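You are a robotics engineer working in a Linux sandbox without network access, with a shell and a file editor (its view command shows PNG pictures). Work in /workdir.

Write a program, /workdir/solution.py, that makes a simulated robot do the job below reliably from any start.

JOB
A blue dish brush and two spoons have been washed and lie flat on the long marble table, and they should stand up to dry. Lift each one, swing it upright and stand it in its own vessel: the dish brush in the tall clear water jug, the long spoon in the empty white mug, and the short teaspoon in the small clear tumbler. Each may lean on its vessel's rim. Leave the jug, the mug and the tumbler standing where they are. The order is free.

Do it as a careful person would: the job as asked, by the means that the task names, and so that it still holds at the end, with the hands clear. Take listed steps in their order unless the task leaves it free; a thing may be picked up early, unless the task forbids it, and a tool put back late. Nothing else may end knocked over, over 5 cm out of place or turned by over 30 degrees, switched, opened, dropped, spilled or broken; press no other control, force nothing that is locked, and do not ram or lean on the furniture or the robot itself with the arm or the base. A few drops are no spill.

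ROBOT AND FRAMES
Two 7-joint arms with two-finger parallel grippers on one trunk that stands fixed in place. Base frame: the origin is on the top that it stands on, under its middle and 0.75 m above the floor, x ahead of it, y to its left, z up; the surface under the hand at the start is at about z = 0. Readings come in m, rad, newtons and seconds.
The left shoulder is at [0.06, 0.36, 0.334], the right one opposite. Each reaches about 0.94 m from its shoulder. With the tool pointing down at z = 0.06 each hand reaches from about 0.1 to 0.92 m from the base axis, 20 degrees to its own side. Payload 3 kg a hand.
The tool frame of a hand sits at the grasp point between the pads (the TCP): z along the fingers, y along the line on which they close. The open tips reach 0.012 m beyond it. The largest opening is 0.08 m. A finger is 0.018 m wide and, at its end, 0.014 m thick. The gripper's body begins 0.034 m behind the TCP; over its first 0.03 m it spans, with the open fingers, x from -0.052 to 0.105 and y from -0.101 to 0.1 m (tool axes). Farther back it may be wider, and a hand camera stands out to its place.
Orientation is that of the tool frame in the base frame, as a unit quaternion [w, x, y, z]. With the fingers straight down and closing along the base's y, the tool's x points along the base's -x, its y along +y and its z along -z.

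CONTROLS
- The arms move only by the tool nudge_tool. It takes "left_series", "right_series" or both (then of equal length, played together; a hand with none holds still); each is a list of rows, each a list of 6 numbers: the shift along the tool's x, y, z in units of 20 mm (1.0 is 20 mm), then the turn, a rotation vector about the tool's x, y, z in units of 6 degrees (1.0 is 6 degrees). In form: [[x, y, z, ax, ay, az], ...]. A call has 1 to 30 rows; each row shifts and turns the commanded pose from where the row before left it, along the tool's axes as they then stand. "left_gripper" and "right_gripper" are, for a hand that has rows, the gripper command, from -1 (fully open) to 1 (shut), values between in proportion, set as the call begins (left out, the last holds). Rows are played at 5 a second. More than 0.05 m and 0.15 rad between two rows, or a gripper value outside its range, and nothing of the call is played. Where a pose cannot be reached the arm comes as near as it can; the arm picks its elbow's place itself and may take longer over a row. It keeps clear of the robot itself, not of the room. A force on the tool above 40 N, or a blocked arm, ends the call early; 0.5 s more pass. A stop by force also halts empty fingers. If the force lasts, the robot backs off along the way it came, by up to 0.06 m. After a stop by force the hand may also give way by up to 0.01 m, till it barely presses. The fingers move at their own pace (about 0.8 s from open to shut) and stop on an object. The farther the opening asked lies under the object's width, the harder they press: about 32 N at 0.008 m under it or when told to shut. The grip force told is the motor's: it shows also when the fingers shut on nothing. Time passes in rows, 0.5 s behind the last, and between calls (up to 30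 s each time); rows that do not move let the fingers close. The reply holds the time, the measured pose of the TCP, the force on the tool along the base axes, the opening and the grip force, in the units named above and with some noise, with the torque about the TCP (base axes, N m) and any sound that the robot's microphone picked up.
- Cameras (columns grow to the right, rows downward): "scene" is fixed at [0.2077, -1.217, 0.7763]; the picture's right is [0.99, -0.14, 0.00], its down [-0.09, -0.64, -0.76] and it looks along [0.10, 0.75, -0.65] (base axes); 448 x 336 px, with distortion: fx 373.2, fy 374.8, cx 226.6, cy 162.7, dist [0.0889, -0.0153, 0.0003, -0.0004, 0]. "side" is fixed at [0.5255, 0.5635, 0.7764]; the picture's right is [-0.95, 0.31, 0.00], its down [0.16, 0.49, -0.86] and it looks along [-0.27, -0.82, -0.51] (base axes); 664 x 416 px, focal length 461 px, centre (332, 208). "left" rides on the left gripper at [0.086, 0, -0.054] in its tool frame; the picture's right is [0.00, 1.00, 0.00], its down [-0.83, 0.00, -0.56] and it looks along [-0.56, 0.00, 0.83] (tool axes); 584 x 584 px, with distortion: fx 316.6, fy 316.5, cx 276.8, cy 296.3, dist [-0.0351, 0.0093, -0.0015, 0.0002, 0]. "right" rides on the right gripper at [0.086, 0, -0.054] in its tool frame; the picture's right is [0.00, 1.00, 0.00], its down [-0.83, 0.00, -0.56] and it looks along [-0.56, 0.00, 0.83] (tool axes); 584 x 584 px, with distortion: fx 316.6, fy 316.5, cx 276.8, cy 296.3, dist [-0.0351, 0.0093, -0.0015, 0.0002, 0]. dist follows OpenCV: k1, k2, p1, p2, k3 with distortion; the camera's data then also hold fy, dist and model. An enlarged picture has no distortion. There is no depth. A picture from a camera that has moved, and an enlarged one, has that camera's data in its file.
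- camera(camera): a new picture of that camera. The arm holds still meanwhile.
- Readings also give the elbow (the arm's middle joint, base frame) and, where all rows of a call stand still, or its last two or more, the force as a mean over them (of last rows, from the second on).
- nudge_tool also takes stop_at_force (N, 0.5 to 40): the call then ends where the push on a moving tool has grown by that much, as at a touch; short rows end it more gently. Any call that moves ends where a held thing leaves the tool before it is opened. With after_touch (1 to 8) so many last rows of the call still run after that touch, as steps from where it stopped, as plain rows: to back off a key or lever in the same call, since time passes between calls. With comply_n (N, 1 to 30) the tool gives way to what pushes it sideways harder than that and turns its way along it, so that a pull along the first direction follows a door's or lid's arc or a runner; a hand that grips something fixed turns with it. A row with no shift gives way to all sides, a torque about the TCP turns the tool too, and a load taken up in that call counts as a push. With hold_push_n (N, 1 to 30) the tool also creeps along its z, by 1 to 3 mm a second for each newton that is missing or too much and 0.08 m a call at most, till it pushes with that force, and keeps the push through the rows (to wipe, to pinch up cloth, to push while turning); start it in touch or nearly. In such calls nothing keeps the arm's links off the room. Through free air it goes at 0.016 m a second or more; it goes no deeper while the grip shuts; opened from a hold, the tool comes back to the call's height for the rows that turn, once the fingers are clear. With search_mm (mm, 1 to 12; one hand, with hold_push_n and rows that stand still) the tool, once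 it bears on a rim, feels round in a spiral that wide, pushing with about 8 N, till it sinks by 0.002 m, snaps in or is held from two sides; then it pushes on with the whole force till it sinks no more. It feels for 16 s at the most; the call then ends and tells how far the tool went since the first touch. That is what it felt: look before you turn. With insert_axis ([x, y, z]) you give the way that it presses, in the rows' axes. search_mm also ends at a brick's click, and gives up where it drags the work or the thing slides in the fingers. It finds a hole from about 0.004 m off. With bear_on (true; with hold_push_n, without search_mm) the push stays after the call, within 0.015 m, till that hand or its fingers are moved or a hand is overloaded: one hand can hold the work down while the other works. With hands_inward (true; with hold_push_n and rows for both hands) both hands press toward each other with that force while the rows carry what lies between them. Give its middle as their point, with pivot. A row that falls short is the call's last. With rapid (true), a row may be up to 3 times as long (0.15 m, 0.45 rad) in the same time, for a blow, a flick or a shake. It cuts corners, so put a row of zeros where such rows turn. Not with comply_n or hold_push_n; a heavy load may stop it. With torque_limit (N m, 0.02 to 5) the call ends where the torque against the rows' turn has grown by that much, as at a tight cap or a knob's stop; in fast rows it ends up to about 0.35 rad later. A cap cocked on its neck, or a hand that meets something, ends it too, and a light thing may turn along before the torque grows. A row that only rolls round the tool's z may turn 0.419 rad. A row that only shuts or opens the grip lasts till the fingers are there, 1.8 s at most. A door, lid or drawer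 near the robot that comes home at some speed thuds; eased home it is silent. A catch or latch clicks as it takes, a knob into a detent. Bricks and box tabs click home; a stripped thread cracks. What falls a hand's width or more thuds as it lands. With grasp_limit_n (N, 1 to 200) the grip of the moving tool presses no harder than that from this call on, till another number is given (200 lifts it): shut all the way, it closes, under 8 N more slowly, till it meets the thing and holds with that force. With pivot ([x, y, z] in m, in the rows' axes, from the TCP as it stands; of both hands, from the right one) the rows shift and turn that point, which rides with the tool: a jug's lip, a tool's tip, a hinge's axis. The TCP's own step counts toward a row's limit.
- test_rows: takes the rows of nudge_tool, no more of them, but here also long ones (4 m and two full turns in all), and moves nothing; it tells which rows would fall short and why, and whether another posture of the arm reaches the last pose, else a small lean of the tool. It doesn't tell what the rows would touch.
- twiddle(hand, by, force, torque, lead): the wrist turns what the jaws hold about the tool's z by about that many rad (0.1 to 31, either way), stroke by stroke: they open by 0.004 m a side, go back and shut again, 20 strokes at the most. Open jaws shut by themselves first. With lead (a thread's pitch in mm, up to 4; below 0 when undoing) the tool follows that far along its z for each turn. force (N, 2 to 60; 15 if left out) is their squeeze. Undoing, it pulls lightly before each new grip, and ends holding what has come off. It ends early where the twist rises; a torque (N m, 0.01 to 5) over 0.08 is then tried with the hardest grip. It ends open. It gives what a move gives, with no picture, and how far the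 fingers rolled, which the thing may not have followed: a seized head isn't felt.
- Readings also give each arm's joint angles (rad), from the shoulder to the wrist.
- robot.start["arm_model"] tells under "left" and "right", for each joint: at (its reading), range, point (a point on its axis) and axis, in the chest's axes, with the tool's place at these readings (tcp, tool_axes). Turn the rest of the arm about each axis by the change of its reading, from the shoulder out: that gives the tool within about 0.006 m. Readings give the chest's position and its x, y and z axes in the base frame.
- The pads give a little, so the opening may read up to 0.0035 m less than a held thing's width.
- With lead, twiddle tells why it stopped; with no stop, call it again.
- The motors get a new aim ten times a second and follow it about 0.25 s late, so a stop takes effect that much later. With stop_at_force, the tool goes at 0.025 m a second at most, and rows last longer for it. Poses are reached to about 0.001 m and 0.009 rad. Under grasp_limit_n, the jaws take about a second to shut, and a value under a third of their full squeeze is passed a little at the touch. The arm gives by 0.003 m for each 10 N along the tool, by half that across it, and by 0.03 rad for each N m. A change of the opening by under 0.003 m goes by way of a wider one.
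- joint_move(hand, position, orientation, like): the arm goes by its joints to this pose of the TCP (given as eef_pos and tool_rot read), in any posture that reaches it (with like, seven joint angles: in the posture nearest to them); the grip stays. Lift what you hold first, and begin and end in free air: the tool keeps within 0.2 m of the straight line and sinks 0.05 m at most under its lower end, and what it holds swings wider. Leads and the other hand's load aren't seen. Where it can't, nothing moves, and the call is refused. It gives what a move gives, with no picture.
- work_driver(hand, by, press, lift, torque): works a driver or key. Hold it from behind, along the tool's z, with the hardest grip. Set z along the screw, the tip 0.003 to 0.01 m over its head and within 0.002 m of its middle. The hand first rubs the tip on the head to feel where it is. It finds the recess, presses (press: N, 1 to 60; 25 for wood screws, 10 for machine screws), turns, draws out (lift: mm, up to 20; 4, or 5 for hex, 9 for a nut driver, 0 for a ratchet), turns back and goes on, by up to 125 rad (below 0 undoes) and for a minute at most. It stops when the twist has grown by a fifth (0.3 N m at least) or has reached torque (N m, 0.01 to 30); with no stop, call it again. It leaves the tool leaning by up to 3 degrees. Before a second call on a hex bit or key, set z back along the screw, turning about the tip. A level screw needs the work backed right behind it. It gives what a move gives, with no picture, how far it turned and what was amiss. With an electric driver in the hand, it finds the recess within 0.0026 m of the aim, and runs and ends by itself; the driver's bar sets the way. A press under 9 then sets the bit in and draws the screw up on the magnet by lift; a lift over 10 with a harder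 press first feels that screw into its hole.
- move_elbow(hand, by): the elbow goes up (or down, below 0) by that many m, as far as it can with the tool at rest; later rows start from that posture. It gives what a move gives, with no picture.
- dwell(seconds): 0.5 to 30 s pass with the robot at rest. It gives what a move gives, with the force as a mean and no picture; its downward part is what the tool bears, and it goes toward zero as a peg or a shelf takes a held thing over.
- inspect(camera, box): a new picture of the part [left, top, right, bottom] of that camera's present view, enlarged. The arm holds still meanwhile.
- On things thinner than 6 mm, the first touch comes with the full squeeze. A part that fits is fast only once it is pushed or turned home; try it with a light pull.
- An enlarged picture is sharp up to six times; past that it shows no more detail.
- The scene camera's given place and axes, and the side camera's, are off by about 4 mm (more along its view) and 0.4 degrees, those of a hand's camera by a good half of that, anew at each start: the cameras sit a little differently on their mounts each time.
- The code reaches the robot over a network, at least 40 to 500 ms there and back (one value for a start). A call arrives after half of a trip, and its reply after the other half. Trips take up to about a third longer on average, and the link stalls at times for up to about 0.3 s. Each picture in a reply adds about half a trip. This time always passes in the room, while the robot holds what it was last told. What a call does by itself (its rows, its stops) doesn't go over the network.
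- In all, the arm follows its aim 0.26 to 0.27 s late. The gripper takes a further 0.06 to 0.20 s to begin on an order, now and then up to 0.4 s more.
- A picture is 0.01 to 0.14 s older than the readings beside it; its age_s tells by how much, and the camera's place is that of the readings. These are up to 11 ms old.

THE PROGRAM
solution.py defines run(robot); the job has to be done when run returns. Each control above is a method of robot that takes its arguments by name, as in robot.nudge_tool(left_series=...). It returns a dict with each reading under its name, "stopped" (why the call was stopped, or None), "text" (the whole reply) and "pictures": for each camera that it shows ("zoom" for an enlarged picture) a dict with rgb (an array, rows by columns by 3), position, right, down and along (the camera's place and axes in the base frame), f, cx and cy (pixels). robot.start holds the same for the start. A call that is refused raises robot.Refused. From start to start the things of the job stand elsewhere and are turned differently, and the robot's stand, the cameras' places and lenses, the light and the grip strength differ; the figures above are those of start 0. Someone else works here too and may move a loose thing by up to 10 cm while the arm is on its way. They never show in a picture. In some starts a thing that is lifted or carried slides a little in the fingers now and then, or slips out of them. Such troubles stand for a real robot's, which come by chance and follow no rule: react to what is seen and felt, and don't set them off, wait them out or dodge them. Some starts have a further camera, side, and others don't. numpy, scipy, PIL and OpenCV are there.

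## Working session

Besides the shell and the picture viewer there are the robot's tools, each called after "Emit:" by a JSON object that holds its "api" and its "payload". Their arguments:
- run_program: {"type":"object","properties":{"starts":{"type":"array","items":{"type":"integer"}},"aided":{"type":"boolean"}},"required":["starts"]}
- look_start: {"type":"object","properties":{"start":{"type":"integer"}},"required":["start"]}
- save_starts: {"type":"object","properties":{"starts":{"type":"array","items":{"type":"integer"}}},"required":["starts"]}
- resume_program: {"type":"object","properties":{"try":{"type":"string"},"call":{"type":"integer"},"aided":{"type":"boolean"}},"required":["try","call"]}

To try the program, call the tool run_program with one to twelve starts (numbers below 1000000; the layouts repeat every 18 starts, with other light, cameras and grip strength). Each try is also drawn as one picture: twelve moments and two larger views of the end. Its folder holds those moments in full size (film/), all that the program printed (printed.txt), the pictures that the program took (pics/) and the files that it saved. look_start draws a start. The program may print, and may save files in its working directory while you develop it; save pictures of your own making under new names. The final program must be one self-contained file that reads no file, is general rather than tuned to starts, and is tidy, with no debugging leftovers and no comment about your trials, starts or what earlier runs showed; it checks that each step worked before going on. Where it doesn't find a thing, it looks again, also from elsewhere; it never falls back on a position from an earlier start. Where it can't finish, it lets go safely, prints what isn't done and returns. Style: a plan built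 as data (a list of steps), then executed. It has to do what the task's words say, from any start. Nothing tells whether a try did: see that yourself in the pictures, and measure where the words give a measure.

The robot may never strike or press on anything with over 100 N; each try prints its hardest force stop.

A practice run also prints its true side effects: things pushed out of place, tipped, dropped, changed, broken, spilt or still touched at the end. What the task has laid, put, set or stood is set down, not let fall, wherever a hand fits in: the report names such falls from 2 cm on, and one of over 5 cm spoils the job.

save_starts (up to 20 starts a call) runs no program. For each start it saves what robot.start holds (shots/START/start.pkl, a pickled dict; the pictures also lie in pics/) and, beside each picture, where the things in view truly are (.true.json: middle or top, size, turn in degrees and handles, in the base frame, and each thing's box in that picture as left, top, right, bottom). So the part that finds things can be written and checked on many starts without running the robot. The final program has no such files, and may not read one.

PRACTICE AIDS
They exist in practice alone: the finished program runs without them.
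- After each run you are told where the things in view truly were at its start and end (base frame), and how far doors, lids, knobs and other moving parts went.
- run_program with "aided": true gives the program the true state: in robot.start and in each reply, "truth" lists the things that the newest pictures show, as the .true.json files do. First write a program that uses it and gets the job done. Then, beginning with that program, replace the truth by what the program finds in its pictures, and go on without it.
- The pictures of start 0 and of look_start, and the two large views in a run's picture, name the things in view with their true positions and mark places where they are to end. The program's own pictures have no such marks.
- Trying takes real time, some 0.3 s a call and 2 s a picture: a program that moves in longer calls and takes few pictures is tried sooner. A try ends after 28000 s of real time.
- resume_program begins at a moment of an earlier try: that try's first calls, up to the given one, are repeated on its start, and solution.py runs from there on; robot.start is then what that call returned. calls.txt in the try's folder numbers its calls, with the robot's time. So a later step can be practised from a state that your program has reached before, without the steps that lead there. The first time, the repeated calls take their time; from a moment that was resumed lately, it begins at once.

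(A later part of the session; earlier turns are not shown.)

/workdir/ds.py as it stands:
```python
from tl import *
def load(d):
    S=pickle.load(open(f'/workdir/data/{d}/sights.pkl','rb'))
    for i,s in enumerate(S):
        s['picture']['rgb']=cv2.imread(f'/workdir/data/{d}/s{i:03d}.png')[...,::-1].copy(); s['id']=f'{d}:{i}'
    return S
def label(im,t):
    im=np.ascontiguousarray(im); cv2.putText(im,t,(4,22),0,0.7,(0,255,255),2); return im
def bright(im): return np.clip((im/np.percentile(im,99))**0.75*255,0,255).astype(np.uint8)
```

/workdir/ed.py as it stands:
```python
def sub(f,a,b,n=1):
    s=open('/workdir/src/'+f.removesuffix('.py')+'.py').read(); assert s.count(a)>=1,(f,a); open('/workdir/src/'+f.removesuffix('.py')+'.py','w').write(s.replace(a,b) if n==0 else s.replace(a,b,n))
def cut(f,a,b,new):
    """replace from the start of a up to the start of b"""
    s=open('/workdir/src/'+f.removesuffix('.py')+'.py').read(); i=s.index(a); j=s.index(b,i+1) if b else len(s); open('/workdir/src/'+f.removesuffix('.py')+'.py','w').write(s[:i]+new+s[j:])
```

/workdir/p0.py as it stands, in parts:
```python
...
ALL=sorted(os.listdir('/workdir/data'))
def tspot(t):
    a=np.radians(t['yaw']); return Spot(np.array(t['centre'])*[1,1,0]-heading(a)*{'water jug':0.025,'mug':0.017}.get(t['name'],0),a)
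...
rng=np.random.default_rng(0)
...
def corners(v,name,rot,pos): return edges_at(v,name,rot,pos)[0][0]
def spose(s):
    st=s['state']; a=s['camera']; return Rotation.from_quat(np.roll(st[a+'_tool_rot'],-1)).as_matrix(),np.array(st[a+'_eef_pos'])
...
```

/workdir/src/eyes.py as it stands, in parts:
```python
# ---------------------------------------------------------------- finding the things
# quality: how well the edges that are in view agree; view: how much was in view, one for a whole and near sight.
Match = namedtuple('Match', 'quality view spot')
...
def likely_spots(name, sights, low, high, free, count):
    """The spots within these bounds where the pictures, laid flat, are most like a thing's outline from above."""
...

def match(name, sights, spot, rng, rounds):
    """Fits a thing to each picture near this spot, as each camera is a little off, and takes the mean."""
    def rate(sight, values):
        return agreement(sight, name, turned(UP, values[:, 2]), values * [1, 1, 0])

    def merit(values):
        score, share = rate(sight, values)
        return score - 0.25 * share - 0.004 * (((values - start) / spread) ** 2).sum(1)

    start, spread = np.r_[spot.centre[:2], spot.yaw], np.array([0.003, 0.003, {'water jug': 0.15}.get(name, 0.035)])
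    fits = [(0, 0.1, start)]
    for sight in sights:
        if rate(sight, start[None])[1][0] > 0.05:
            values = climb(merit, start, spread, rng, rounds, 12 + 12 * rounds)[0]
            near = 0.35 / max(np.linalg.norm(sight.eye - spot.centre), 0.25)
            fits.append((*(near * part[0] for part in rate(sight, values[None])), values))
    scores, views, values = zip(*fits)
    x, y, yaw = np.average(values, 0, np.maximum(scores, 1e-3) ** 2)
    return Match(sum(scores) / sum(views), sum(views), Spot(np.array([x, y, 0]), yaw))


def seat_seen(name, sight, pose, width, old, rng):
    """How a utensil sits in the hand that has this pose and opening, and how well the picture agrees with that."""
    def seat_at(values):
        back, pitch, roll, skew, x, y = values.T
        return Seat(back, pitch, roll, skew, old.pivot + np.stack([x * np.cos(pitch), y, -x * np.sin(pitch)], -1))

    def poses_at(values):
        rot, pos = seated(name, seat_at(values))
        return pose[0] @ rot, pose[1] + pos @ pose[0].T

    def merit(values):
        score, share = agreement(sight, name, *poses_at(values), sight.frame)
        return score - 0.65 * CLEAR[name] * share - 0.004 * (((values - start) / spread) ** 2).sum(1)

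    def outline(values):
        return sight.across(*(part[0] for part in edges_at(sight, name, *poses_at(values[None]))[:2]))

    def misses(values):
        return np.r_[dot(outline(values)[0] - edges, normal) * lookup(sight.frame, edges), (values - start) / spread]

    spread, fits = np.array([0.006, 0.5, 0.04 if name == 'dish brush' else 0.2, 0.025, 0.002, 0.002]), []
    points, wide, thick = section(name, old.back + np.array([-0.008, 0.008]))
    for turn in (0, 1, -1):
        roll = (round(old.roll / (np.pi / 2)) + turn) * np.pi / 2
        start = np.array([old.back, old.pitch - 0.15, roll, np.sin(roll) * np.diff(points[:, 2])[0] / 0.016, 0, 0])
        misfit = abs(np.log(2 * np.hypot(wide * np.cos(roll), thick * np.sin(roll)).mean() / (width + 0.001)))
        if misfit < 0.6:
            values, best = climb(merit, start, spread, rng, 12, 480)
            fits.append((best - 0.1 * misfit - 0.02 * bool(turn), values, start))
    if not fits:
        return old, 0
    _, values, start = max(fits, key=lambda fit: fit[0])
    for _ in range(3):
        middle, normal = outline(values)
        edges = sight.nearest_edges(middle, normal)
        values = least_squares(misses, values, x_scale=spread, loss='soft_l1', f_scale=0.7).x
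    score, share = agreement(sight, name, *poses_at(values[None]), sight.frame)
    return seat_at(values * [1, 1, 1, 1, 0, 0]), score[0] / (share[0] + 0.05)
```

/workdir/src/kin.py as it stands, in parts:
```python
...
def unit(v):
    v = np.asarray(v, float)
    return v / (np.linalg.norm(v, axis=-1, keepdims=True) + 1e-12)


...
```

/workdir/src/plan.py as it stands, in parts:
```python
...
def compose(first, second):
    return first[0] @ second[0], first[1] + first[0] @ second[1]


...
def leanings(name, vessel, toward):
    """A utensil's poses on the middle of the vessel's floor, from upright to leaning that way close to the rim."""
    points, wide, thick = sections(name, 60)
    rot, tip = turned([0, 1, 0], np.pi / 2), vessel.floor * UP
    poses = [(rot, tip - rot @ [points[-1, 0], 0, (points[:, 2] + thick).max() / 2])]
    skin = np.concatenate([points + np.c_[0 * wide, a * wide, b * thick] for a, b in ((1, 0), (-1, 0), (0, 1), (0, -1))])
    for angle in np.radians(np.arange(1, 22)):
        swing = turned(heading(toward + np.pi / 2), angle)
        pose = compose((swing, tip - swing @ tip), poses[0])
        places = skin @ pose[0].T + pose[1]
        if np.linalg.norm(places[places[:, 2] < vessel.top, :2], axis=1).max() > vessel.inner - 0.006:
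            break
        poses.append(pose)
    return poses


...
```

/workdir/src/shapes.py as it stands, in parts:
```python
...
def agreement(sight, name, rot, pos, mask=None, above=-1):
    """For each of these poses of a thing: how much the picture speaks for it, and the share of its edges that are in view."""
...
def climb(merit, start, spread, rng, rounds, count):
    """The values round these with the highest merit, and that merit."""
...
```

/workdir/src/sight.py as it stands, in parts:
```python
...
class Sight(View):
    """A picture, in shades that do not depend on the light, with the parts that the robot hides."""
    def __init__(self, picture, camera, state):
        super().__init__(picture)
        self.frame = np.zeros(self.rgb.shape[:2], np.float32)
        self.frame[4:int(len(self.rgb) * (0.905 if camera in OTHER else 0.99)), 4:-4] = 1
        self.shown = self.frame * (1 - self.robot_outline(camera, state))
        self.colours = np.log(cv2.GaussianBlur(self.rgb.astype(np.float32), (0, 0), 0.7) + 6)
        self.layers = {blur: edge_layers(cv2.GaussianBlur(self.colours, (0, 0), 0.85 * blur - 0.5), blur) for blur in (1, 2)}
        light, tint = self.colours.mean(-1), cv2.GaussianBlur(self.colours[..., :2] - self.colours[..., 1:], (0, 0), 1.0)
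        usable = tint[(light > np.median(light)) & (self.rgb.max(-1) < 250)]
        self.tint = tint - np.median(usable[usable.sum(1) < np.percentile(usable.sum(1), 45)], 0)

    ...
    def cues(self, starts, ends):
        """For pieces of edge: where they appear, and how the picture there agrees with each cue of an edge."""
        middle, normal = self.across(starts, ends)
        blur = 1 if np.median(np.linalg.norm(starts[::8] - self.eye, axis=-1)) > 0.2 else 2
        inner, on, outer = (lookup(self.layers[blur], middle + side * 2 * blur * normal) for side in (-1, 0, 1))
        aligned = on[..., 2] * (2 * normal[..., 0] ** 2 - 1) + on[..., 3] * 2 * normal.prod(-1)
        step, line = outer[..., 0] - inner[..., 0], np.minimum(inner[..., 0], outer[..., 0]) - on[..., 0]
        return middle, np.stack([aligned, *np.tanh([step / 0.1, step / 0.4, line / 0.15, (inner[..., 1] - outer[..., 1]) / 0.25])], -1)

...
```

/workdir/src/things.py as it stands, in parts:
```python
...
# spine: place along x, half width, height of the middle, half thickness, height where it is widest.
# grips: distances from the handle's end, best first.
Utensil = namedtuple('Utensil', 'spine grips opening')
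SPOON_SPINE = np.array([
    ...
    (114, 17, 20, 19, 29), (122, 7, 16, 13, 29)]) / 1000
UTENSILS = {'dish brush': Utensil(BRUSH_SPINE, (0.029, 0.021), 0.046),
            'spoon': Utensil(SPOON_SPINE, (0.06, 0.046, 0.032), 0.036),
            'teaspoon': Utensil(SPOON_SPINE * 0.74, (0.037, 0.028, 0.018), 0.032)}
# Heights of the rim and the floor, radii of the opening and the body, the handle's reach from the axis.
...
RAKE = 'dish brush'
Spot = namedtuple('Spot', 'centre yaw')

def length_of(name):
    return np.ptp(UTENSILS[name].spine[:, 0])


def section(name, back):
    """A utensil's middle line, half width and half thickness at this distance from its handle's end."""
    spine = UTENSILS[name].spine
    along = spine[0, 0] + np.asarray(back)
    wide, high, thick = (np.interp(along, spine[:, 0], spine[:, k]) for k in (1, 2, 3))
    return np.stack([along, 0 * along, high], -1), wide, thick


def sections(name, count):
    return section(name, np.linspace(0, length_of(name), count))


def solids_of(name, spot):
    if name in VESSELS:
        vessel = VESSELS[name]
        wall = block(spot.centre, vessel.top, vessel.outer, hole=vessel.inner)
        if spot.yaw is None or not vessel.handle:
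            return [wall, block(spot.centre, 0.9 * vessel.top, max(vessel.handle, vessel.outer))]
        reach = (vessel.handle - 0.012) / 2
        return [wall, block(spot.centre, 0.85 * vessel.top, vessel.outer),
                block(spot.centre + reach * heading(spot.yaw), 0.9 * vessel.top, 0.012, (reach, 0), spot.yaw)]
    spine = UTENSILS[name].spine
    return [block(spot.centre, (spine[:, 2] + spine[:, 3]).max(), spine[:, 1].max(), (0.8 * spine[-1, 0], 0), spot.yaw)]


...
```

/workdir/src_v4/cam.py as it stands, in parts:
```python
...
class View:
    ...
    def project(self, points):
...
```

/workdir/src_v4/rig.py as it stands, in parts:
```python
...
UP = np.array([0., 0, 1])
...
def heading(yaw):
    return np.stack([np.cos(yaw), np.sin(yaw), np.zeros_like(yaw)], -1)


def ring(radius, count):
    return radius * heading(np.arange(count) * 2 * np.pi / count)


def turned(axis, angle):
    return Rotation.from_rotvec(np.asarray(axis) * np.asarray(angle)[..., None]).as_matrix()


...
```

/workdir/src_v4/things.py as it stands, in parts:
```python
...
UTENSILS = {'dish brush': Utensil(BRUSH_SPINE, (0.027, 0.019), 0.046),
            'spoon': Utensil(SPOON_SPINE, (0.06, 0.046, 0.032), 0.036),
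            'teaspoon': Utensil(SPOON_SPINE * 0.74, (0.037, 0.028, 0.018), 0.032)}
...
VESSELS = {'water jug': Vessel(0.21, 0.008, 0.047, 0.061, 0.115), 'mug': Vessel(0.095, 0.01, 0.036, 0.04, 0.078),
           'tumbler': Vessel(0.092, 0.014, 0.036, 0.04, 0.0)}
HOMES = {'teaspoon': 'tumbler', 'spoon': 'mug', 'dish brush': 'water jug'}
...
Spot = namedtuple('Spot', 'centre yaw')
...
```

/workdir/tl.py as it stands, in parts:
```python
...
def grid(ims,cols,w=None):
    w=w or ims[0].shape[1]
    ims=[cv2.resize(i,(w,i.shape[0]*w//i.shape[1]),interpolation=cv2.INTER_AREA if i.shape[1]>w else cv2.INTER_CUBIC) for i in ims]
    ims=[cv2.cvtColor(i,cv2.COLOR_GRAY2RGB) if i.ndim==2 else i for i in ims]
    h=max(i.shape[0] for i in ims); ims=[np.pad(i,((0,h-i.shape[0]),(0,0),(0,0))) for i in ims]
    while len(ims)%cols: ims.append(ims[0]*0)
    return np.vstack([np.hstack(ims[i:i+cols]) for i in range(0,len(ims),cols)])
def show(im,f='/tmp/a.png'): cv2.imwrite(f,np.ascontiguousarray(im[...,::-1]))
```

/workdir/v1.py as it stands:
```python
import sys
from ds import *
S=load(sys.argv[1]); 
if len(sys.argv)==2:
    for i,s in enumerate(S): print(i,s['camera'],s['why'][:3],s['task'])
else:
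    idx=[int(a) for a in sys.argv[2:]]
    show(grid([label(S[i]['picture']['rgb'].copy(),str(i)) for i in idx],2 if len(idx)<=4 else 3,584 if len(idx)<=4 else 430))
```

```bash
cd /workdir && cp -r src src_v5 && cat > e1.py <<'EOF'
from ed import *
sub('things',"# grips: distances from the handle's end, best first.\nUtensil = namedtuple('Utensil', 'spine grips opening')",
"# grips: distances from the handle's end, best first; lies: the turns about its length at which it can come to rest.\nUtensil = namedtuple('Utensil', 'spine grips opening lies')")
sub('things',"(0.029, 0.021), 0.046)","(0.029, 0.021), 0.046, (0, 1.75, -1.75))")
sub('things',"(0.06, 0.046, 0.032), 0.036)","(0.06, 0.046, 0.032), 0.036, (0, np.pi))")
sub('things',"(0.037, 0.028, 0.018), 0.032)","(0.037, 0.028, 0.018), 0.032, (0, np.pi))")
sub('things',"Spot = namedtuple('Spot', 'centre yaw')","Spot = namedtuple('Spot', 'centre yaw lie', defaults=[0])")
sub('things',"def solids_of(name, spot):",'''def skin_of(name):
    points, wide, thick = sections(name, 60)
    return np.concatenate([points + np.c_[0 * wide, a * wide, b * thick] for a, b, _ in ring(1, 8)])


@cache
def resting(name, lie):
    """The pose of a thing that has come to rest in this lie, along the x axis."""
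    if not lie:
        return np.eye(3), np.zeros(3)
    skin = skin_of(name) @ turned([1, 0, 0], lie).T
    slope, offset = np.polyfit(skin[:, 0], skin[:, 1], 1)
    rots = turned([0, 1, 0], np.linspace(-0.2, 0.2, 81)) @ turned(UP, -slope)
    heights = rots[:, 2] @ skin.T
    best = np.argmin(rots[:, 2] @ (skin.mean(0) + [0.16 * length_of(name), 0, 0]) - heights.min(1))
    return rots[best] @ turned([1, 0, 0], lie), np.array([0, -offset, -heights[best].min()])


def solids_of(name, spot):''')
sub('things',"if spot.yaw is None or not vessel.handle:","if name != 'water jug':")
sub('plan',"    points, wide, thick = sections(name, 60)\n    rot, tip = turned([0, 1, 0], np.pi / 2), vessel.floor * UP\n    poses = [(rot, tip - rot @ [points[-1, 0], 0, (points[:, 2] + thick).max() / 2])]\n    skin = np.concatenate([points + np.c_[0 * wide, a * wide, b * thick] for a, b in ((1, 0), (-1, 0), (0, 1), (0, -1))])\n",
"    skin, rot, tip = skin_of(name), turned([0, 1, 0], np.pi / 2), vessel.floor * UP\n    poses = [(rot, tip - rot @ (skin.max(0) * [1, 0, 0.5]))]\n")
cut('eyes',"def match(name","def seat_seen",'''def match(name, sights, spot, rng, rounds):
    """Fits a thing to each picture near this spot, as each camera is a little off, and takes the mean."""
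    def rate(sight, values):
        return agreement(sight, name, *compose((turned(UP, values[:, 2]), values * [1, 1, 0]), resting(name, spot.lie)))

    def merit(values):
        score, share = rate(sight, values)
        return score - 0.25 * share - 0.004 * (((values - start) / spread) ** 2).sum(1)

    start, spread = np.r_[spot.centre[:2], spot.yaw], np.array([0.003, 0.003, {'water jug': 0.15}.get(name, 0.035)])
    fits = [(0, 0.1, start)]
    for sight in sights:
        if rate(sight, start[None])[1][0] > 0.05:
            values = climb(merit, start, spread, rng, rounds, 12 + 12 * rounds)[0]
            near = 0.35 / max(np.linalg.norm(sight.eye - spot.centre), 0.25)
            fits.append((*(near * part[0] for part in rate(sight, values[None])), values))
    scores, views, values = zip(*fits)
    x, y, yaw = np.average(values, 0, np.maximum(scores, 1e-3) ** 2)
    return Match(sum(scores) / sum(views) / CLEAR[name], sum(views), Spot(np.array([x, y, 0]), yaw, spot.lie))


def promise(found):
    return (found.quality - 0.45 - 0.08 * bool(found.spot.lie)) * found.view


def find(name, sights, low, high, free, rng, guesses=()):
    """The best match of a thing within these bounds, on the part of the table that is free for it."""
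    spots = [*guesses, *likely_spots(name, sights, low, high, free, 16 if (high - low).max() > 0.15 else 5)]
    rough = sorted((match(name, sights, spot, rng, 1) for spot in spots), key=promise)[-4:]
    lies = UTENSILS[name].lies if name in UTENSILS else [0]
    fine = (match(name, sights, found.spot._replace(lie=lie), rng, 4) for found in rough for lie in lies)
    return max(fine, key=promise, default=Match(0, 0, None))


def standing(name, sight, centre, rng):
    """How well a picture agrees with a utensil that stands in its vessel at this place, leaning any way, and how much of it is in view."""
    vessel, head = VESSELS[HOMES[name]], section(name, length_of(name))[0]

    def rate(values):
        foot, rim = (np.c_[part, np.full(len(values), z)] for part, z in ((values[:, :2], vessel.floor), (values[:, 2:4], vessel.top)))
        swing = np.cross(UP, unit(rim - foot))
        rot = turned(unit(swing), np.arcsin(np.linalg.norm(swing, axis=1))) @ turned(UP, values[:, 4]) @ turned([0, 1, 0], np.pi / 2)
        return agreement(sight, name, rot, centre + foot - rot @ head, above=0.8 * vessel.top)

    def merit(values):
        score, share = rate(values)
        return score - 0.2 * share - 30 * np.maximum(np.linalg.norm(values[:, :4].reshape(-1, 2, 2), axis=-1) - [0.03, vessel.inner + 0.008], 0).sum(1)

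    toward = heading(rng.uniform(0, 2 * np.pi, 6000))[:, :2]
    cloud = np.c_[rng.normal(0, 0.012, (6000, 2)), toward * rng.uniform(0.5, 1.15, (6000, 1)) * vessel.inner, rng.uniform(0, 2 * np.pi, 6000)]
    fits = [climb(merit, start, np.array([0.003, 0.003, 0.003, 0.003, 0.4]), rng, 8, 90) for start in cloud[np.argsort(-merit(cloud))[:8]]]
    score, share = rate(max(fits, key=lambda fit: fit[1])[0][None])
    return score[0] / (share[0] + 0.05) / CLEAR[name], share[0]


''')
sub('eyes',"# quality: how well the edges that are in view agree; view: how much was in view, one for a whole and near sight.","# quality: how well the edges that are in view agree, one in a clear picture; view: how much was in view, one for a whole and near sight.")
sub('eyes',"score[0] / (share[0] + 0.05)\n","score[0] / (share[0] + 0.05) / CLEAR[name]\n")
EOF
python3 e1.py; tail -3 src/eyes.py; cat > p12.py <<'EOF'
from p0 import *
for n in UTENSILS:
    for l in UTENSILS[n].lies[1:]:
        R,p=resting(n,l); print(n,l,np.round(R[:,0],3),np.round(p,4)); print(np.round((sections(n,8)[0]@R.T+p)[:,1:].T*1000))
EOF
python3 p12.py; ls data | tr '\n' ' '; python3 v1.py 028_54
```

```text
        values = least_squares(misses, values, x_scale=spread, loss='soft_l1', f_scale=0.7).x
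    score, share = agreement(sight, name, *poses_at(values[None]), sight.frame)
    return seat_at(values * [1, 1, 1, 1, 0, 0]), score[0] / (share[0] + 0.05) / CLEAR[name]
dish brush 1.75 [0.995 0.087 0.05 ] [0.    0.019 0.019]
[[ 1.  3.  2. -2. -6. -9.  7. 14.]
 [12. 13. 14. 15. 15. 16. 20. 22.]]
dish brush -1.75 [ 0.995 -0.087  0.05 ] [ 0.    -0.019  0.019]
[[ -1.  -3.  -2.   2.   6.   9.  -7. -14.]
 [ 12.  13.  14.  15.  15.  16.  20.  22.]]
spoon 3.141592653589793 [ 0.999  0.    -0.04 ] [0.   0.   0.02]
[[ 0.  0.  0. -0. -0. -0.  0. -0.]
 [21. 19. 15.  8.  3.  7.  9.  2.]]
teaspoon 3.141592653589793 [ 0.999  0.    -0.04 ] [0.    0.    0.015]
[[ 0.  0.  0. -0. -0. -0.  0. -0.]
 [15. 14. 11.  6.  2.  5.  7.  2.]]
023_18 023_21 023_22 023_23 024_19 024_24 024_25 024_27 026_19 026_20 026_26 026_28 026_29 026_31 026_32 026_33 028_26 028_30 028_31 028_35 028_39 028_40 028_42 028_45 028_46 028_51 028_54 028_70 0 scene ['survey', 'run', '<module>'] None
1 right ['survey', 'run', '<module>'] None
2 left ['survey', 'run', '<module>'] None
3 side ['survey', 'run', '<module>'] None
4 right ['look', 'go_and_look', 'survey'] None
5 right ['look', 'go_and_look', 'survey'] None
6 right ['look', 'go_and_look', 'survey'] None
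7 right ['look', 'go_and_look', 'survey'] None
8 right ['look', 'go_and_look', 'survey'] None
9 right ['look', 'go_and_look', 'survey'] None
10 left ['look', 'take', 'shift'] teaspoon
11 left ['look', 'take', 'shift'] teaspoon
12 left ['look', 'shift', 'make_room'] teaspoon
13 right ['look', 'take', 'lift'] teaspoon
14 right ['look', 'take', 'lift'] teaspoon
15 right ['look', 'take', 'lift'] teaspoon
16 right ['look', 'lift', 'attempt'] teaspoon
17 right ['look', 'bring', 'attempt'] teaspoon
18 right ['look', 'lower', 'attempt'] teaspoon
19 right ['look', 'release', 'attempt'] teaspoon
20 left ['look', 'take', 'shift'] spoon
21 left ['look', 'take', 'shift'] spoon
22 left ['look', 'shift', 'make_room'] spoon
23 right ['look', 'take', 'lift'] spoon
24 right ['look', 'take', 'lift'] spoon
25 right ['look', 'take', 'lift'] spoon
26 right ['look', 'lift', 'attempt'] spoon
27 right ['look', 'bring', 'attempt'] spoon
28 right ['look', 'lower', 'attempt'] spoon
29 right ['look', 'release', 'attempt'] spoon
30 right ['look', 'take', 'shift'] dish brush
31 right ['look', 'take', 'shift'] dish brush
32 right ['look', 'shift', 'make_room'] dish brush
33 right ['look', 'take', 'lift'] dish brush
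34 right ['look', 'take', 'lift'] dish brush
35 right ['look', 'take', 'lift'] dish brush
36 right ['look', 'lift', 'attempt'] dish brush
37 right ['look', 'bring', 'attempt'] dish brush
38 right ['look', 'lower', 'attempt'] dish brush
39 right ['look', 'release', 'attempt'] dish brush
```

```bash
cd /workdir && export OMP_NUM_THREADS=1 && cat > p13.py <<'EOF'
from p0 import *
res=[]
for d in [d for d in ALL if d[:3] in('026','028')][int(sys.argv[1])::2]:
    S=load(d)
    for i,s in enumerate(S):
        if s['why'][1] not in('take','shift','drag'): continue
        name=s['task']; t=s['truth'][name]; tr=tspot(t); v=Sight(s['picture'],s['camera'],s['state'])
        g=Spot(tr.centre+np.r_[rng.normal(0,0.003,2),0],tr.yaw+rng.normal(0,0.03)); t0=time.time()
        m=find(name,[v],g.centre[:2]-0.03,g.centre[:2]+0.03,lambda c:np.ones(c.shape[:2]),rng,[g]); dt=time.time()-t0
        sh=g.centre+heading(tr.yaw+np.pi/2*rng.choice([-1,1]))*0.075
        f=find(name,[v],sh[:2]-0.03,sh[:2]+0.03,lambda c:np.ones(c.shape[:2]),rng,[Spot(sh,g.yaw)])
        e=(m.spot.centre-tr.centre)@turned(UP,tr.yaw)*1000
        res.append((s['id'],name,spose(s)[1][2],m.quality,m.view,e[0],e[1],(np.degrees(m.spot.yaw-tr.yaw)+180)%360-180,m.spot.lie,t['tilt'],f.quality,f.view,dt))
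pickle.dump(res,open('/tmp/r%s.pkl'%sys.argv[1],'wb'))
EOF
cat > p13b.py <<'EOF'
import pickle,numpy as np
np.set_printoptions(precision=2,suppress=True,linewidth=200)
R=sum((pickle.load(open('/tmp/r%d.pkl'%k,'rb')) for k in(0,1)),[])
for n in('teaspoon','spoon','dish brush'):
  for lo,hi in((0,.04),(.04,.09),(.09,1)):
    A=np.array([r[3:] for r in R if r[1]==n and lo<r[2]<=hi]); P=lambda k,p=(0,10,50,100):np.percentile(A[:,k],p)
    print(n[:5],hi,len(A),'q',P(0),'v',P(1),'ex',P(2,(5,50,95)).round(1),'ey',P(3,(5,95)).round(1),'yaw',P(4,(5,95)).round(1),'f',P(7,(50,90,100)),'t %.1f'%A[:,9].mean())
for r in R:
    if r[3]<0.65 or abs(r[5])>7 or abs(r[6])>5 or abs(r[7])>4 or bool(r[8])!=(r[9]>50): print(r[0],r[1][:5],np.array(r[2:-3]))
EOF
(timeout 560 python3 p13.py 0 & timeout 560 python3 p13.py 1; wait); python3 p13b.py
```

```text
Traceback (most recent call last):
  File "/workdir/p13.py", line 9, in <module>
    m=find(name,[v],g.centre[:2]-0.03,g.centre[:2]+0.03,lambda c:np.ones(c.shape[:2]),rng,[g]); dt=time.time()-t0
  File "<string>", line 1085, in find
  File "<string>", line 1048, in likely_spots
cv2.error: OpenCV(4.12.0) /io/opencv/modules/imgproc/src/templmatch.cpp:1168: error: (-215:Assertion failed) (depth == CV_8U || depth == CV_32F) && type == _templ.type() && _img.dims() <= 2 in function 'matchTemplate'

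Traceback (most recent call last):
  File "/workdir/p13.py", line 9, in <module>
    m=find(name,[v],g.centre[:2]-0.03,g.centre[:2]+0.03,lambda c:np.ones(c.shape[:2]),rng,[g]); dt=time.time()-t0
  File "<string>", line 1085, in find
  File "<string>", line 1048, in likely_spots
cv2.error: OpenCV(4.12.0) /io/opencv/modules/imgproc/src/templmatch.cpp:1168: error: (-215:Assertion failed) (depth == CV_8U || depth == CV_32F) && type == _templ.type() && _img.dims() <= 2 in function 'matchTemplate'

Traceback (most recent call last):
  File "/workdir/p13b.py", line 3, in <module>
    R=sum((pickle.load(open('/tmp/r%d.pkl'%k,'rb')) for k in(0,1)),[])
  File "/workdir/p13b.py", line 3, in <genexpr>
    R=sum((pickle.load(open('/tmp/r%d.pkl'%k,'rb')) for k in(0,1)),[])
                       ~~~~^^^^^^^^^^^^^^^^^^^^^^^
FileNotFoundError: [Errno 2] No such file or directory: '/tmp/r0.pkl'
```

```bash
cd /workdir && export OMP_NUM_THREADS=1 && sed -i 's/np.ones(c.shape\[:2\])/np.ones(c.shape[:2],bool)/g' p13.py && (timeout 560 python3 p13.py 0 & timeout 560 python3 p13.py 1; wait); python3 p13b.py
```

```text
teasp 0.04 40 q [0.42 0.51 0.91 1.2 ] v [0.49 0.95 1.37 1.5 ] ex [-6.8 -1.5  2.9] ey [-4.3  5.3] yaw [-4.1  2.4] f [0.   0.5  0.79] t 0.3
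teasp 0.09 58 q [0.55 0.62 0.97 1.3 ] v [0.61 1.19 1.5  1.5 ] ex [-7.  -1.   6.7] ey [-4.2  4.2] yaw [-1.5  2.3] f [0.16 0.47 0.76] t 0.3
teasp 1 24 q [0.83 0.87 1.03 1.26] v [1.28 1.5  1.5  1.5 ] ex [-5.2 -1.1  0.5] ey [-2.8  2. ] yaw [-0.9  1.6] f [0.07 0.28 0.34] t 0.3
spoon 0.04 61 q [0.4  0.52 0.85 1.12] v [0.64 1.09 1.27 1.5 ] ex [-8.1 -1.9  6.2] ey [-3.3  1.9] yaw [-2.1  0.9] f [0.   0.35 0.73] t 0.4
spoon 0.09 85 q [0.46 0.64 0.91 1.33] v [0.7  1.18 1.47 1.5 ] ex [-12.3  -0.8   4.6] ey [-3.4  2.2] yaw [-2.   1.6] f [0.23 0.44 0.68] t 0.4
spoon 1 37 q [0.64 0.83 1.   1.38] v [1.35 1.4  1.41 1.42] ex [-2.2  0.7  1.4] ey [-3.1  1.8] yaw [-0.9  1.3] f [0.2  0.32 0.58] t 0.4
dish  0.04 64 q [0.3  0.67 0.94 1.03] v [0.46 0.62 0.85 1.24] ex [-17.7  -1.3   4.8] ey [-4.4  3.5] yaw [-2.   6.6] f [0.   0.15 0.55] t 0.5
dish  0.09 91 q [0.4  0.65 0.9  1.04] v [0.67 1.06 1.37 1.5 ] ex [-6.5 -1.2  5.3] ey [-4.   3.4] yaw [-4.1  5.4] f [0.2  0.36 0.44] t 0.5
dish  1 32 q [0.58 0.74 1.   1.06] v [1.06 1.2  1.2  1.21] ex [-3.8 -1.5  0.7] ey [-3.9  3.5] yaw [-5.9  3.1] f [0.24 0.27 0.31] t 0.5
026_19:11 spoon [ 0.01  0.85  1.32 -3.14  1.64  0.44  3.14  0.  ]
026_19:23 spoon [ 0.02  0.99  0.7   5.07  1.92 -0.48  3.14 17.  ]
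026_19:40 dish  [ 0.02  0.91  0.67  7.83  0.2  -0.53  0.    0.  ]
026_19:44 spoon [ 0.01  0.48  1.32 -8.15  0.3   2.05  0.   14.  ]
026_19:65 dish  [ 0.07  0.93  0.67 25.07  0.51 -0.12  0.    0.  ]
026_19:81 dish  [  0.02   0.82   0.88 -15.25  -0.74 179.99   0.     0.  ]
026_19:99 dish  [   0.07    0.72    1.06  -21.96    3.53 -174.89   -1.75  104.  ]
026_19:100 dish  [  0.02   0.82   0.67 -21.82   3.76  17.17   1.75 104.  ]
026_19:101 dish  [   0.1     0.84    1.06  -29.18    5.8  -174.79   -1.75  104.  ]
026_19:104 dish  [  0.21   0.82   1.21  -2.95   0.52   5.63  -1.75 104.  ]
026_19:105 dish  [  0.06   0.88   1.42  -4.02   0.68   6.    -1.75 104.  ]
026_19:106 dish  [  0.01   1.     0.93  -5.08   0.17   5.96  -1.75 104.  ]
026_26:11 teasp [ 0.01  0.67  1.37  2.47  5.26 -1.08  0.    0.  ]
026_26:14 teasp [  0.06   1.16   1.5   -9.09 -14.61  -0.7    0.    16.  ]
026_26:17 teasp [ 0.06  0.76  1.5  -7.01 -0.6  -1.5   0.   18.  ]
026_26:18 teasp [ 0.01  0.42  0.75 36.45  7.25 13.93  0.   18.  ]
026_26:23 spoon [ 0.01  0.53  1.27 -3.1  -1.68 -1.91  0.    0.  ]
026_29:11 teasp [ 0.06  0.82  1.5   7.26 -6.63 -3.4   0.    0.  ]
026_29:16 spoon [  0.06   0.46   1.27 -14.2    1.07   1.85   0.     0.  ]
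026_29:17 spoon [ 0.01  0.43  1.27 -3.85  0.87  1.08  0.    0.  ]
026_29:20 dish  [ 0.06  0.61  1.32 -0.67  1.13 -0.68  0.    0.  ]
026_29:21 dish  [  0.01   0.88   0.62 -18.11   1.31  -0.69   0.     0.  ]
026_29:30 teasp [  0.13   0.85   1.5   -3.52  -2.45   0.15   0.   176.  ]
026_29:31 teasp [  0.07   1.14   1.5   -4.79  -2.93   0.35   0.   176.  ]
026_29:39 spoon [ 0.02  0.87  1.19 -9.48 -1.27 -1.33  0.    0.  ]
026_32:18 spoon [ 0.06  0.78  1.27 -0.05  6.49  4.87  0.    0.  ]
026_32:19 spoon [0.01 0.59 1.21 0.84 5.56 3.96 0.   0.  ]
026_32:20 spoon [ 0.07  0.59  1.33 -2.2   2.55  1.07  0.    0.  ]
028_26:10 teasp [ 0.06  1.15  1.5   2.69  5.03 -0.34  0.    0.  ]
028_26:11 teasp [ 0.01  0.66  1.37  2.76  6.25 -3.18  0.    0.  ]
028_26:27 teasp [0.13 1.22 1.5  0.6  5.2  0.71 0.   0.  ]
028_31:11 teasp [ 0.07  0.95  1.5  -2.43 -5.54  1.01  0.    0.  ]
028_31:17 spoon [ 0.06  0.53  1.21 -0.43 -2.41  0.59  0.    0.  ]
028_31:19 spoon [0.07 0.6  1.5  2.63 0.75 0.73 0.   0.  ]
028_39:15 spoon [ 0.06  0.82  1.5  -0.91  1.17 -1.17  3.14 17.  ]
028_39:16 spoon [  0.01   0.42   1.09 -29.41   2.45   0.34   0.    17.  ]
028_39:30 teasp [ 0.06  0.58  1.32  1.79 -2.35  3.75  0.    0.  ]
028_39:31 teasp [ 0.01  0.44  1.37  0.47 -0.34 -1.52  0.    0.  ]
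028_39:32 teasp [ 0.07  0.55  1.47 -1.29 -0.07  0.58  0.    0.  ]
028_42:11 teasp [ 0.02  1.14  0.72 -7.6   2.55 -1.77  0.    0.  ]
028_42:14 teasp [ 0.07  0.62  1.5  -1.19  0.46 -0.56  0.    0.  ]
028_42:15 teasp [ 0.01  0.54  1.37 -1.36  1.2  -7.73  0.    0.  ]
028_42:21 spoon [0.01 0.6  1.16 5.16 0.26 0.29 0.   0.  ]
028_42:30 dish  [ 0.07  0.74  1.21  7.05 -2.39 -0.45  0.    0.  ]
028_42:34 dish  [ 0.07  0.69  1.34 13.82  4.04  0.49  0.    4.  ]
028_46:20 teasp [ 0.06  0.65  1.5   6.68  0.28 -0.37  0.    0.  ]
028_46:21 teasp [   0.01    0.53    0.49    0.04  -33.74 -157.27    0.      0.  ]
028_46:24 teasp [ 0.02  0.98  1.27  1.79 -1.4   1.52  3.14  5.  ]
028_46:41 spoon [ 0.02  0.83  1.27 -7.08 -0.71  0.13  0.   14.  ]
028_54:11 teasp [ 0.02  0.56  1.44 -0.71 -3.72 -3.87  0.    0.  ]
028_54:20 spoon [  0.06   0.78   1.5  -13.01  -1.22  -0.16   0.     0.  ]
028_54:21 spoon [ 0.01  0.63  1.06 -0.1   0.15  0.46  0.    0.  ]
028_54:22 spoon [ 0.07  0.83  1.5  -7.67 -0.87 -1.94  0.    0.  ]
028_54:30 dish  [ 0.07  0.84  1.21 10.67  0.12 -0.12  0.    0.  ]
026_20:11 spoon [ 0.01  0.55  1.21  6.59 -3.04 -2.52  0.    0.  ]
026_28:18 teasp [ 0.06  0.6   1.5  -4.35  0.38 -1.38  0.    0.  ]
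026_28:19 teasp [ 0.01  0.51  1.5   5.57  0.25 -0.29  0.    0.  ]
026_28:22 spoon [  0.06   0.72   1.01 -21.83   2.28  -1.11   0.     0.  ]
026_28:23 spoon [  0.01   0.46   0.83 -38.18   2.23  -1.85   0.     0.  ]
026_28:24 spoon [  0.09   0.84   1.37 -17.57  -1.06   0.79   0.     4.  ]
026_28:30 spoon [ 0.01  0.96  1.47  8.55 -3.35 -0.77  0.    4.  ]
026_28:53 teasp [ 0.06  0.75  1.5   7.09 -0.29 -1.86  0.   18.  ]
026_28:54 teasp [ 0.01  0.59  0.85 -4.58 -1.24  2.93  0.   18.  ]
026_28:60 teasp [ 0.06  0.62  1.5  -1.97 -3.66  2.09  0.   13.  ]
026_28:69 teasp [  0.06   0.87   1.42  -4.95  -1.18  -1.25   0.   176.  ]
026_28:70 teasp [  0.02   0.83   1.21  -6.8   -3.19   0.96   0.   176.  ]
026_28:71 teasp [  0.07   0.95   1.5   -4.39  -2.44   0.13   0.   176.  ]
026_28:72 teasp [  0.13   0.95   1.5   -3.78  -1.96   0.73   0.   176.  ]
026_28:73 teasp [  0.06   0.97   1.5   -7.25  -1.43   0.32   0.   176.  ]
026_28:74 teasp [  0.01   0.94   1.5   -5.32  -1.54   0.43   0.   176.  ]
026_28:78 dish  [  0.06   0.58   1.06 -38.19   3.19 173.65   0.   136.  ]
026_28:80 dish  [  0.07   0.52   1.5    2.17  -0.14  -6.17   0.   138.  ]
026_28:81 dish  [  0.21   0.59   1.2    0.88  -0.34  -6.29   0.   138.  ]
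026_28:82 dish  [  0.06   0.59   1.32   1.56  -1.81  -6.98   0.   138.  ]
026_28:86 dish  [  0.06   0.62   1.27   1.32   6.31   6.97   0.   142.  ]
026_28:87 dish  [  0.02   0.65   0.72 -34.32   2.02   7.68   0.   142.  ]
026_28:88 dish  [  0.07   0.67   1.37  -0.3    3.69   4.75   0.   142.  ]
026_28:89 dish  [  0.21   0.58   1.21  -0.16   5.3    5.56   0.   142.  ]
026_28:90 dish  [  0.07   0.6    1.32   0.61   4.78   5.43   0.   142.  ]
026_28:94 dish  [  0.07   0.62   1.21   4.09  -0.59   5.39  -1.75 104.  ]
026_28:95 dish  [  0.02   0.53   0.83  13.64   2.34   6.22  -1.75 104.  ]
026_28:96 dish  [  0.08   0.75   1.06   2.31  -1.4    5.12  -1.75 104.  ]
026_28:99 teasp [  0.13   0.9    1.5   -5.72  -2.29  -0.13   0.   176.  ]
026_28:100 teasp [  0.07   0.98   1.5   -6.33  -2.38   0.06   0.   176.  ]
026_28:101 teasp [  0.01   0.93   1.5   -5.7   -1.92  -0.27   0.   176.  ]
026_28:104 teasp [  0.13   0.96   1.5   -5.44  -1.57   0.34   0.   176.  ]
026_28:105 teasp [  0.07   1.     1.5   -7.29  -1.56   0.51   0.   176.  ]
026_28:106 teasp [  0.02   0.96   1.5   -5.59  -1.08   0.03   0.   176.  ]
026_31:17 spoon [  0.06   0.56   1.21  37.73 -18.42  -7.39   0.     0.  ]
026_31:18 spoon [ 0.01  0.4   1.21  0.79 -1.29  0.65  0.    0.  ]
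026_33:10 teasp [0.06 0.59 1.5  4.6  3.8  3.99 0.   0.  ]
026_33:11 teasp [ 0.01  0.42  1.5  -0.45 -0.89  1.15  0.    0.  ]
026_33:20 spoon [ 0.06  0.6   1.5   1.93  1.6  -1.1   0.    0.  ]
026_33:21 spoon [ 0.01  0.6   1.42 -4.37  0.86 -0.43  0.    0.  ]
026_33:22 spoon [ 0.07  0.84  1.32 -9.45  1.68 -0.27  0.    0.  ]
026_33:31 dish  [ 0.02  0.5   0.52  0.63 -3.23  0.29  0.    0.  ]
026_33:34 dish  [ 0.06  0.73  1.32 -3.74  1.11 -6.23  1.75 96.  ]
026_33:35 dish  [ 0.01  0.76  0.59 -3.24  4.01 -4.42  1.75 96.  ]
026_33:36 dish  [  0.07   0.4    1.5  -21.1   -2.31 173.54   1.75  96.  ]
026_33:37 dish  [ 0.21  0.73  1.2   0.68 -3.3  -5.55  1.75 96.  ]
026_33:38 dish  [ 0.06  0.82  1.38 -0.1  -3.57 -5.71  1.75 96.  ]
026_33:39 dish  [ 0.02  0.93  1.   -1.75 -2.37 -5.77  1.75 96.  ]
028_35:18 spoon [ 0.06  0.62  1.32 -0.29 -3.43 -4.5   0.    0.  ]
028_35:19 spoon [ 0.01  0.52  1.21  1.97 -0.95 -2.17  0.    0.  ]
028_35:21 spoon [ 0.17  0.64  1.41 -2.67 -1.05  2.77  0.    0.  ]
028_35:29 dish  [  0.02   0.3    1.24 -34.59   4.9    6.7    0.     0.  ]
028_40:12 teasp [ 0.01  0.83  1.32 -7.15  0.35 -1.94  0.    0.  ]
028_40:17 spoon [ 0.06  0.56  1.5   1.58 -0.05  0.01  0.    0.  ]
028_40:18 spoon [ 0.02  0.61  1.14  3.24 -0.27 -0.05  0.    0.  ]
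028_40:29 dish  [ 0.07  0.98  1.16 -9.08  0.14  0.3   0.    0.  ]
028_45:10 teasp [ 0.08  0.6   0.61  7.52  7.97 -3.15  0.    0.  ]
028_45:14 teasp [ 0.01  0.52  1.21 -1.86  4.64  2.35  0.    0.  ]
028_45:26 spoon [ 0.01  0.44  1.24 -3.13 -2.2   0.56  0.    0.  ]
028_45:27 spoon [  0.07   0.82   1.5  -16.36  -2.3   -1.13   0.    17.  ]
028_51:11 teasp [ 0.01  0.43  1.5  -3.64 -2.57 -0.37  0.    0.  ]
028_51:20 spoon [ 0.06  0.59  1.37 -6.61  1.06 -0.96  0.    0.  ]
028_51:21 spoon [ 0.01  0.61  1.5   1.79  0.3  -1.47  0.    0.  ]
028_51:31 dish  [ 0.02  0.62  0.67  4.79 -3.44  0.96  0.    0.  ]
028_51:34 dish  [  0.07   0.6    0.97  -3.74   2.01  -2.48   0.   138.  ]
028_51:35 dish  [  0.02   0.6    0.83   9.11   4.13   1.97   1.75 138.  ]
028_51:38 dish  [  0.21   0.72   1.2    0.74  -1.13  -1.47   0.   165.  ]
028_51:39 dish  [  0.07   0.65   1.5   -1.83  -0.57  -1.51   0.   165.  ]
028_51:40 dish  [  0.02   0.9    0.9   -1.85  -0.15  -1.27   0.   165.  ]
```

```bash
cd /workdir && export OMP_NUM_THREADS=1 && cat > e1.py <<'EOF'
from ed import *
sub('things',"(0, 1.75, -1.75))","(0, 1.75, -1.75, 2.45, -2.45, np.pi))")
sub('eyes',"compose((turned(UP, values[:, 2]), values * [1, 1, 0]), resting","compose((turned(UP, values[:, 3]), values[:, :3]), resting")
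sub('eyes',"np.r_[spot.centre[:2], spot.yaw], np.array([0.003, 0.003, {","np.r_[spot.centre, spot.yaw], np.array([0.003, 0.003, 0.0015, {")
sub('eyes',"x, y, yaw = np.average","x, y, _, yaw = np.average")
cut('eyes',"def promise(","def standing(",'''def same_spot(name, first, second, tolerance):
    return np.linalg.norm(first.centre - second.centre) < tolerance and (name in VESSELS or np.cos(first.yaw - second.yaw) > 0.985)


def find(name, sights, low, high, free, rng, last=None):
    """The best match of a thing within these bounds, on the part of the table that is free for it; in doubt, where it last was."""
    def promise(found):
        stays = last is not None and same_spot(name, found.spot, last, 0.008) and found.spot.lie == last.lie
        return (found.quality - 0.45 - 0.08 * bool(found.spot.lie) + 0.18 * stays) * found.view

    spots = likely_spots(name, sights, low, high, free, 16 if (high - low).max() > 0.15 else 5)
    rough = [found.spot for found in sorted((match(name, sights, spot, rng, 1) for spot in spots), key=promise)[-4:]]
    fine = [match(name, sights, spot, rng, 5) for spot in rough + [last] * bool(last)]
    if fine and name in UTENSILS:
        spot = max(fine, key=promise).spot
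        fine += [match(name, sights, spot._replace(lie=lie), rng, 5) for lie in UTENSILS[name].lies]
    return max(fine, key=promise, default=Match(0, 0, last))


''')
sub('sight',"for blur in (1, 2)}","for blur in (1, 2, 3)}")
sub('sight',"blur = 1 if np.median(np.linalg.norm(starts[::8] - self.eye, axis=-1)) > 0.2 else 2","blur = 3 - np.digitize(np.median(np.linalg.norm(starts[::8] - self.eye, axis=-1)), [0.125, 0.2])")
sub('eyes',"for turn in (0, 1, -1):","for turn in range(4):")
EOF
python3 e1.py; sed -i 's/rng,\[g\])/rng,g)/; s/rng,\[Spot(sh,g.yaw)\])/rng,Spot(sh,g.yaw))/' p13.py; sed -i "s/^    if r\[3\]<0.65.*/    if r[9]<50 and (r[3]<0.55 or abs(r[5])>10 or abs(r[6])>7 or abs(r[7])>5): print(r[0],r[1][:5],np.array(r[2:-3]))/" p13b.py;  (timeout 570 python3 p13.py 0 & timeout 570 python3 p13.py 1; wait); python3 p13b.py
```

```text
teasp 0.04 40 q [0.3  0.52 0.98 1.21] v [0.72 1.12 1.37 1.5 ] ex [-6.4 -1.7  2. ] ey [-4.5  4.6] yaw [-2.4  3.4] f [0.   0.6  0.99] t 0.5
teasp 0.09 58 q [0.63 0.69 0.98 1.3 ] v [0.58 1.2  1.5  1.5 ] ex [-6.5 -1.2  4.5] ey [-3.8  3.8] yaw [-1.1  2.5] f [0.22 0.44 0.53] t 0.5
teasp 1 24 q [0.83 0.88 1.04 1.3 ] v [1.28 1.5  1.5  1.5 ] ex [-4.1 -0.8  0.6] ey [-2.8  1.9] yaw [-1.1  1.5] f [0.14 0.3  0.59] t 0.5
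spoon 0.04 61 q [0.38 0.57 0.94 1.18] v [0.64 1.06 1.27 1.5 ] ex [-6.1 -3.3  3.5] ey [-2.4  2.4] yaw [-1.7  1.1] f [0.   0.45 0.72] t 0.5
spoon 0.09 85 q [0.42 0.69 0.93 1.33] v [0.7  1.16 1.5  1.5 ] ex [-5.1 -0.8  4.8] ey [-2.6  2.2] yaw [-2.1  1.6] f [0.2  0.44 0.69] t 0.5
spoon 1 37 q [0.59 0.85 1.01 1.38] v [1.35 1.4  1.41 1.43] ex [-1.4  0.7  1.7] ey [-3.3  1.8] yaw [-0.9  1.3] f [0.22 0.3  0.58] t 0.5
dish  0.04 64 q [0.4  0.7  0.95 1.04] v [0.46 0.62 0.89 1.16] ex [-9.3 -1.3  2.7] ey [-4.4  2.9] yaw [-5.   3.9] f [0.   0.01 0.55] t 0.7
dish  0.09 91 q [0.52 0.65 0.92 1.07] v [0.77 1.11 1.37 1.5 ] ex [-5.8 -1.4  2.3] ey [-3.9  2.7] yaw [-6.6  1.2] f [0.25 0.38 0.51] t 0.7
dish  1 32 q [0.59 0.75 1.01 1.06] v [1.06 1.2  1.2  1.21] ex [-4.1 -1.6  0.8] ey [-3.9  3.6] yaw [-5.7  3. ] f [0.24 0.29 0.33] t 0.7
026_26:14 teasp [  0.06   1.17   1.5   -8.95 -14.76  -0.72   0.    16.  ]
026_26:18 teasp [ 0.01  0.3   1.32 -4.08 -1.43  0.43  0.   18.  ]
026_29:16 spoon [ 0.06  0.42  1.32  2.23 -2.38 -2.23  0.    0.  ]
026_29:17 spoon [ 0.01  0.55  1.27 -4.46  4.87 -1.7   0.    0.  ]
028_31:17 spoon [ 0.06  0.51  1.16 -0.47  1.79 -2.79  0.    0.  ]
028_39:16 spoon [ 0.01  0.48  1.06  0.14  2.38 -1.03  0.   17.  ]
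028_39:30 teasp [ 0.06  0.7   1.27  5.95 -0.55  6.41  0.    0.  ]
028_42:15 teasp [0.01 0.59 1.37 0.72 2.28 6.01 0.   0.  ]
028_46:21 teasp [ 0.01  0.46  1.45  0.07 -6.25 -1.22  0.    0.  ]
026_28:19 teasp [ 0.01  0.52  1.5   6.51  0.32 -0.41  0.    0.  ]
026_28:22 spoon [  0.06   0.72   1.03 -22.1    2.23  -1.11   0.     0.  ]
026_28:23 spoon [ 0.01  0.38  0.7  -5.42  2.66  0.47  0.    0.  ]
026_28:24 spoon [ 0.09  0.77  1.43 10.15 -1.64  0.37  0.    4.  ]
026_31:18 spoon [ 0.01  0.53  1.16  0.51 -2.42  1.05  0.    0.  ]
026_33:11 teasp [ 0.01  0.5   1.5  -3.89 -3.26 -1.13  0.    0.  ]
026_33:22 spoon [  0.07   0.88   1.32 -12.03   1.62  -0.06   0.     0.  ]
028_35:19 spoon [ 0.01  0.53  1.27 -2.85  1.61 -0.59  0.    0.  ]
028_35:29 dish  [ 0.02  0.4   1.16 -3.09 -4.32 -0.23  0.    0.  ]
028_45:10 teasp [ 0.08  0.74  0.58  4.2  -0.54  5.61  0.    0.  ]
028_45:26 spoon [ 0.01  0.44  1.14 -5.26  0.17  0.    0.    0.  ]
028_51:11 teasp [ 0.01  0.5   1.5  -3.02 -4.11 -1.03  0.    0.  ]
```

```bash
cd /workdir && export OMP_NUM_THREADS=1 && cat > p14.py <<'EOF'
from p0 import *
ims=[]
for a in sys.argv[1:]:
    d,i=a.split(':'); s=load(d)[int(i)]; name=s['task']; tr=tspot(s['truth'][name]); v=Sight(s['picture'],s['camera'],s['state'])
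    m=match(name,[v],tr,rng,5); R,p=compose((turned(UP,np.array([m.spot.yaw])),m.spot.centre[None]),resting(name,0)); c=corners(v,name,R,p)
    im=bright(v.rgb); im=(im*(0.6+0.4*v.shown[...,None])).astype(np.uint8).copy()
    for q in v.project(c): cv2.circle(im,tuple(np.round(q).astype(int).tolist()),2,(255,0,0),-1)
    ims.append(label(im,'%s %.2f'%(a,m.quality)))
show(grid(ims,3,430))
EOF
python3 p14.py 026_29:16 028_31:17 028_45:26 028_35:29 028_46:21 026_28:22; grep -n "def show" -A4 tl.py
```

```text
25:def show(im,f='/tmp/a.png'): cv2.imwrite(f,np.ascontiguousarray(im[...,::-1]))
```

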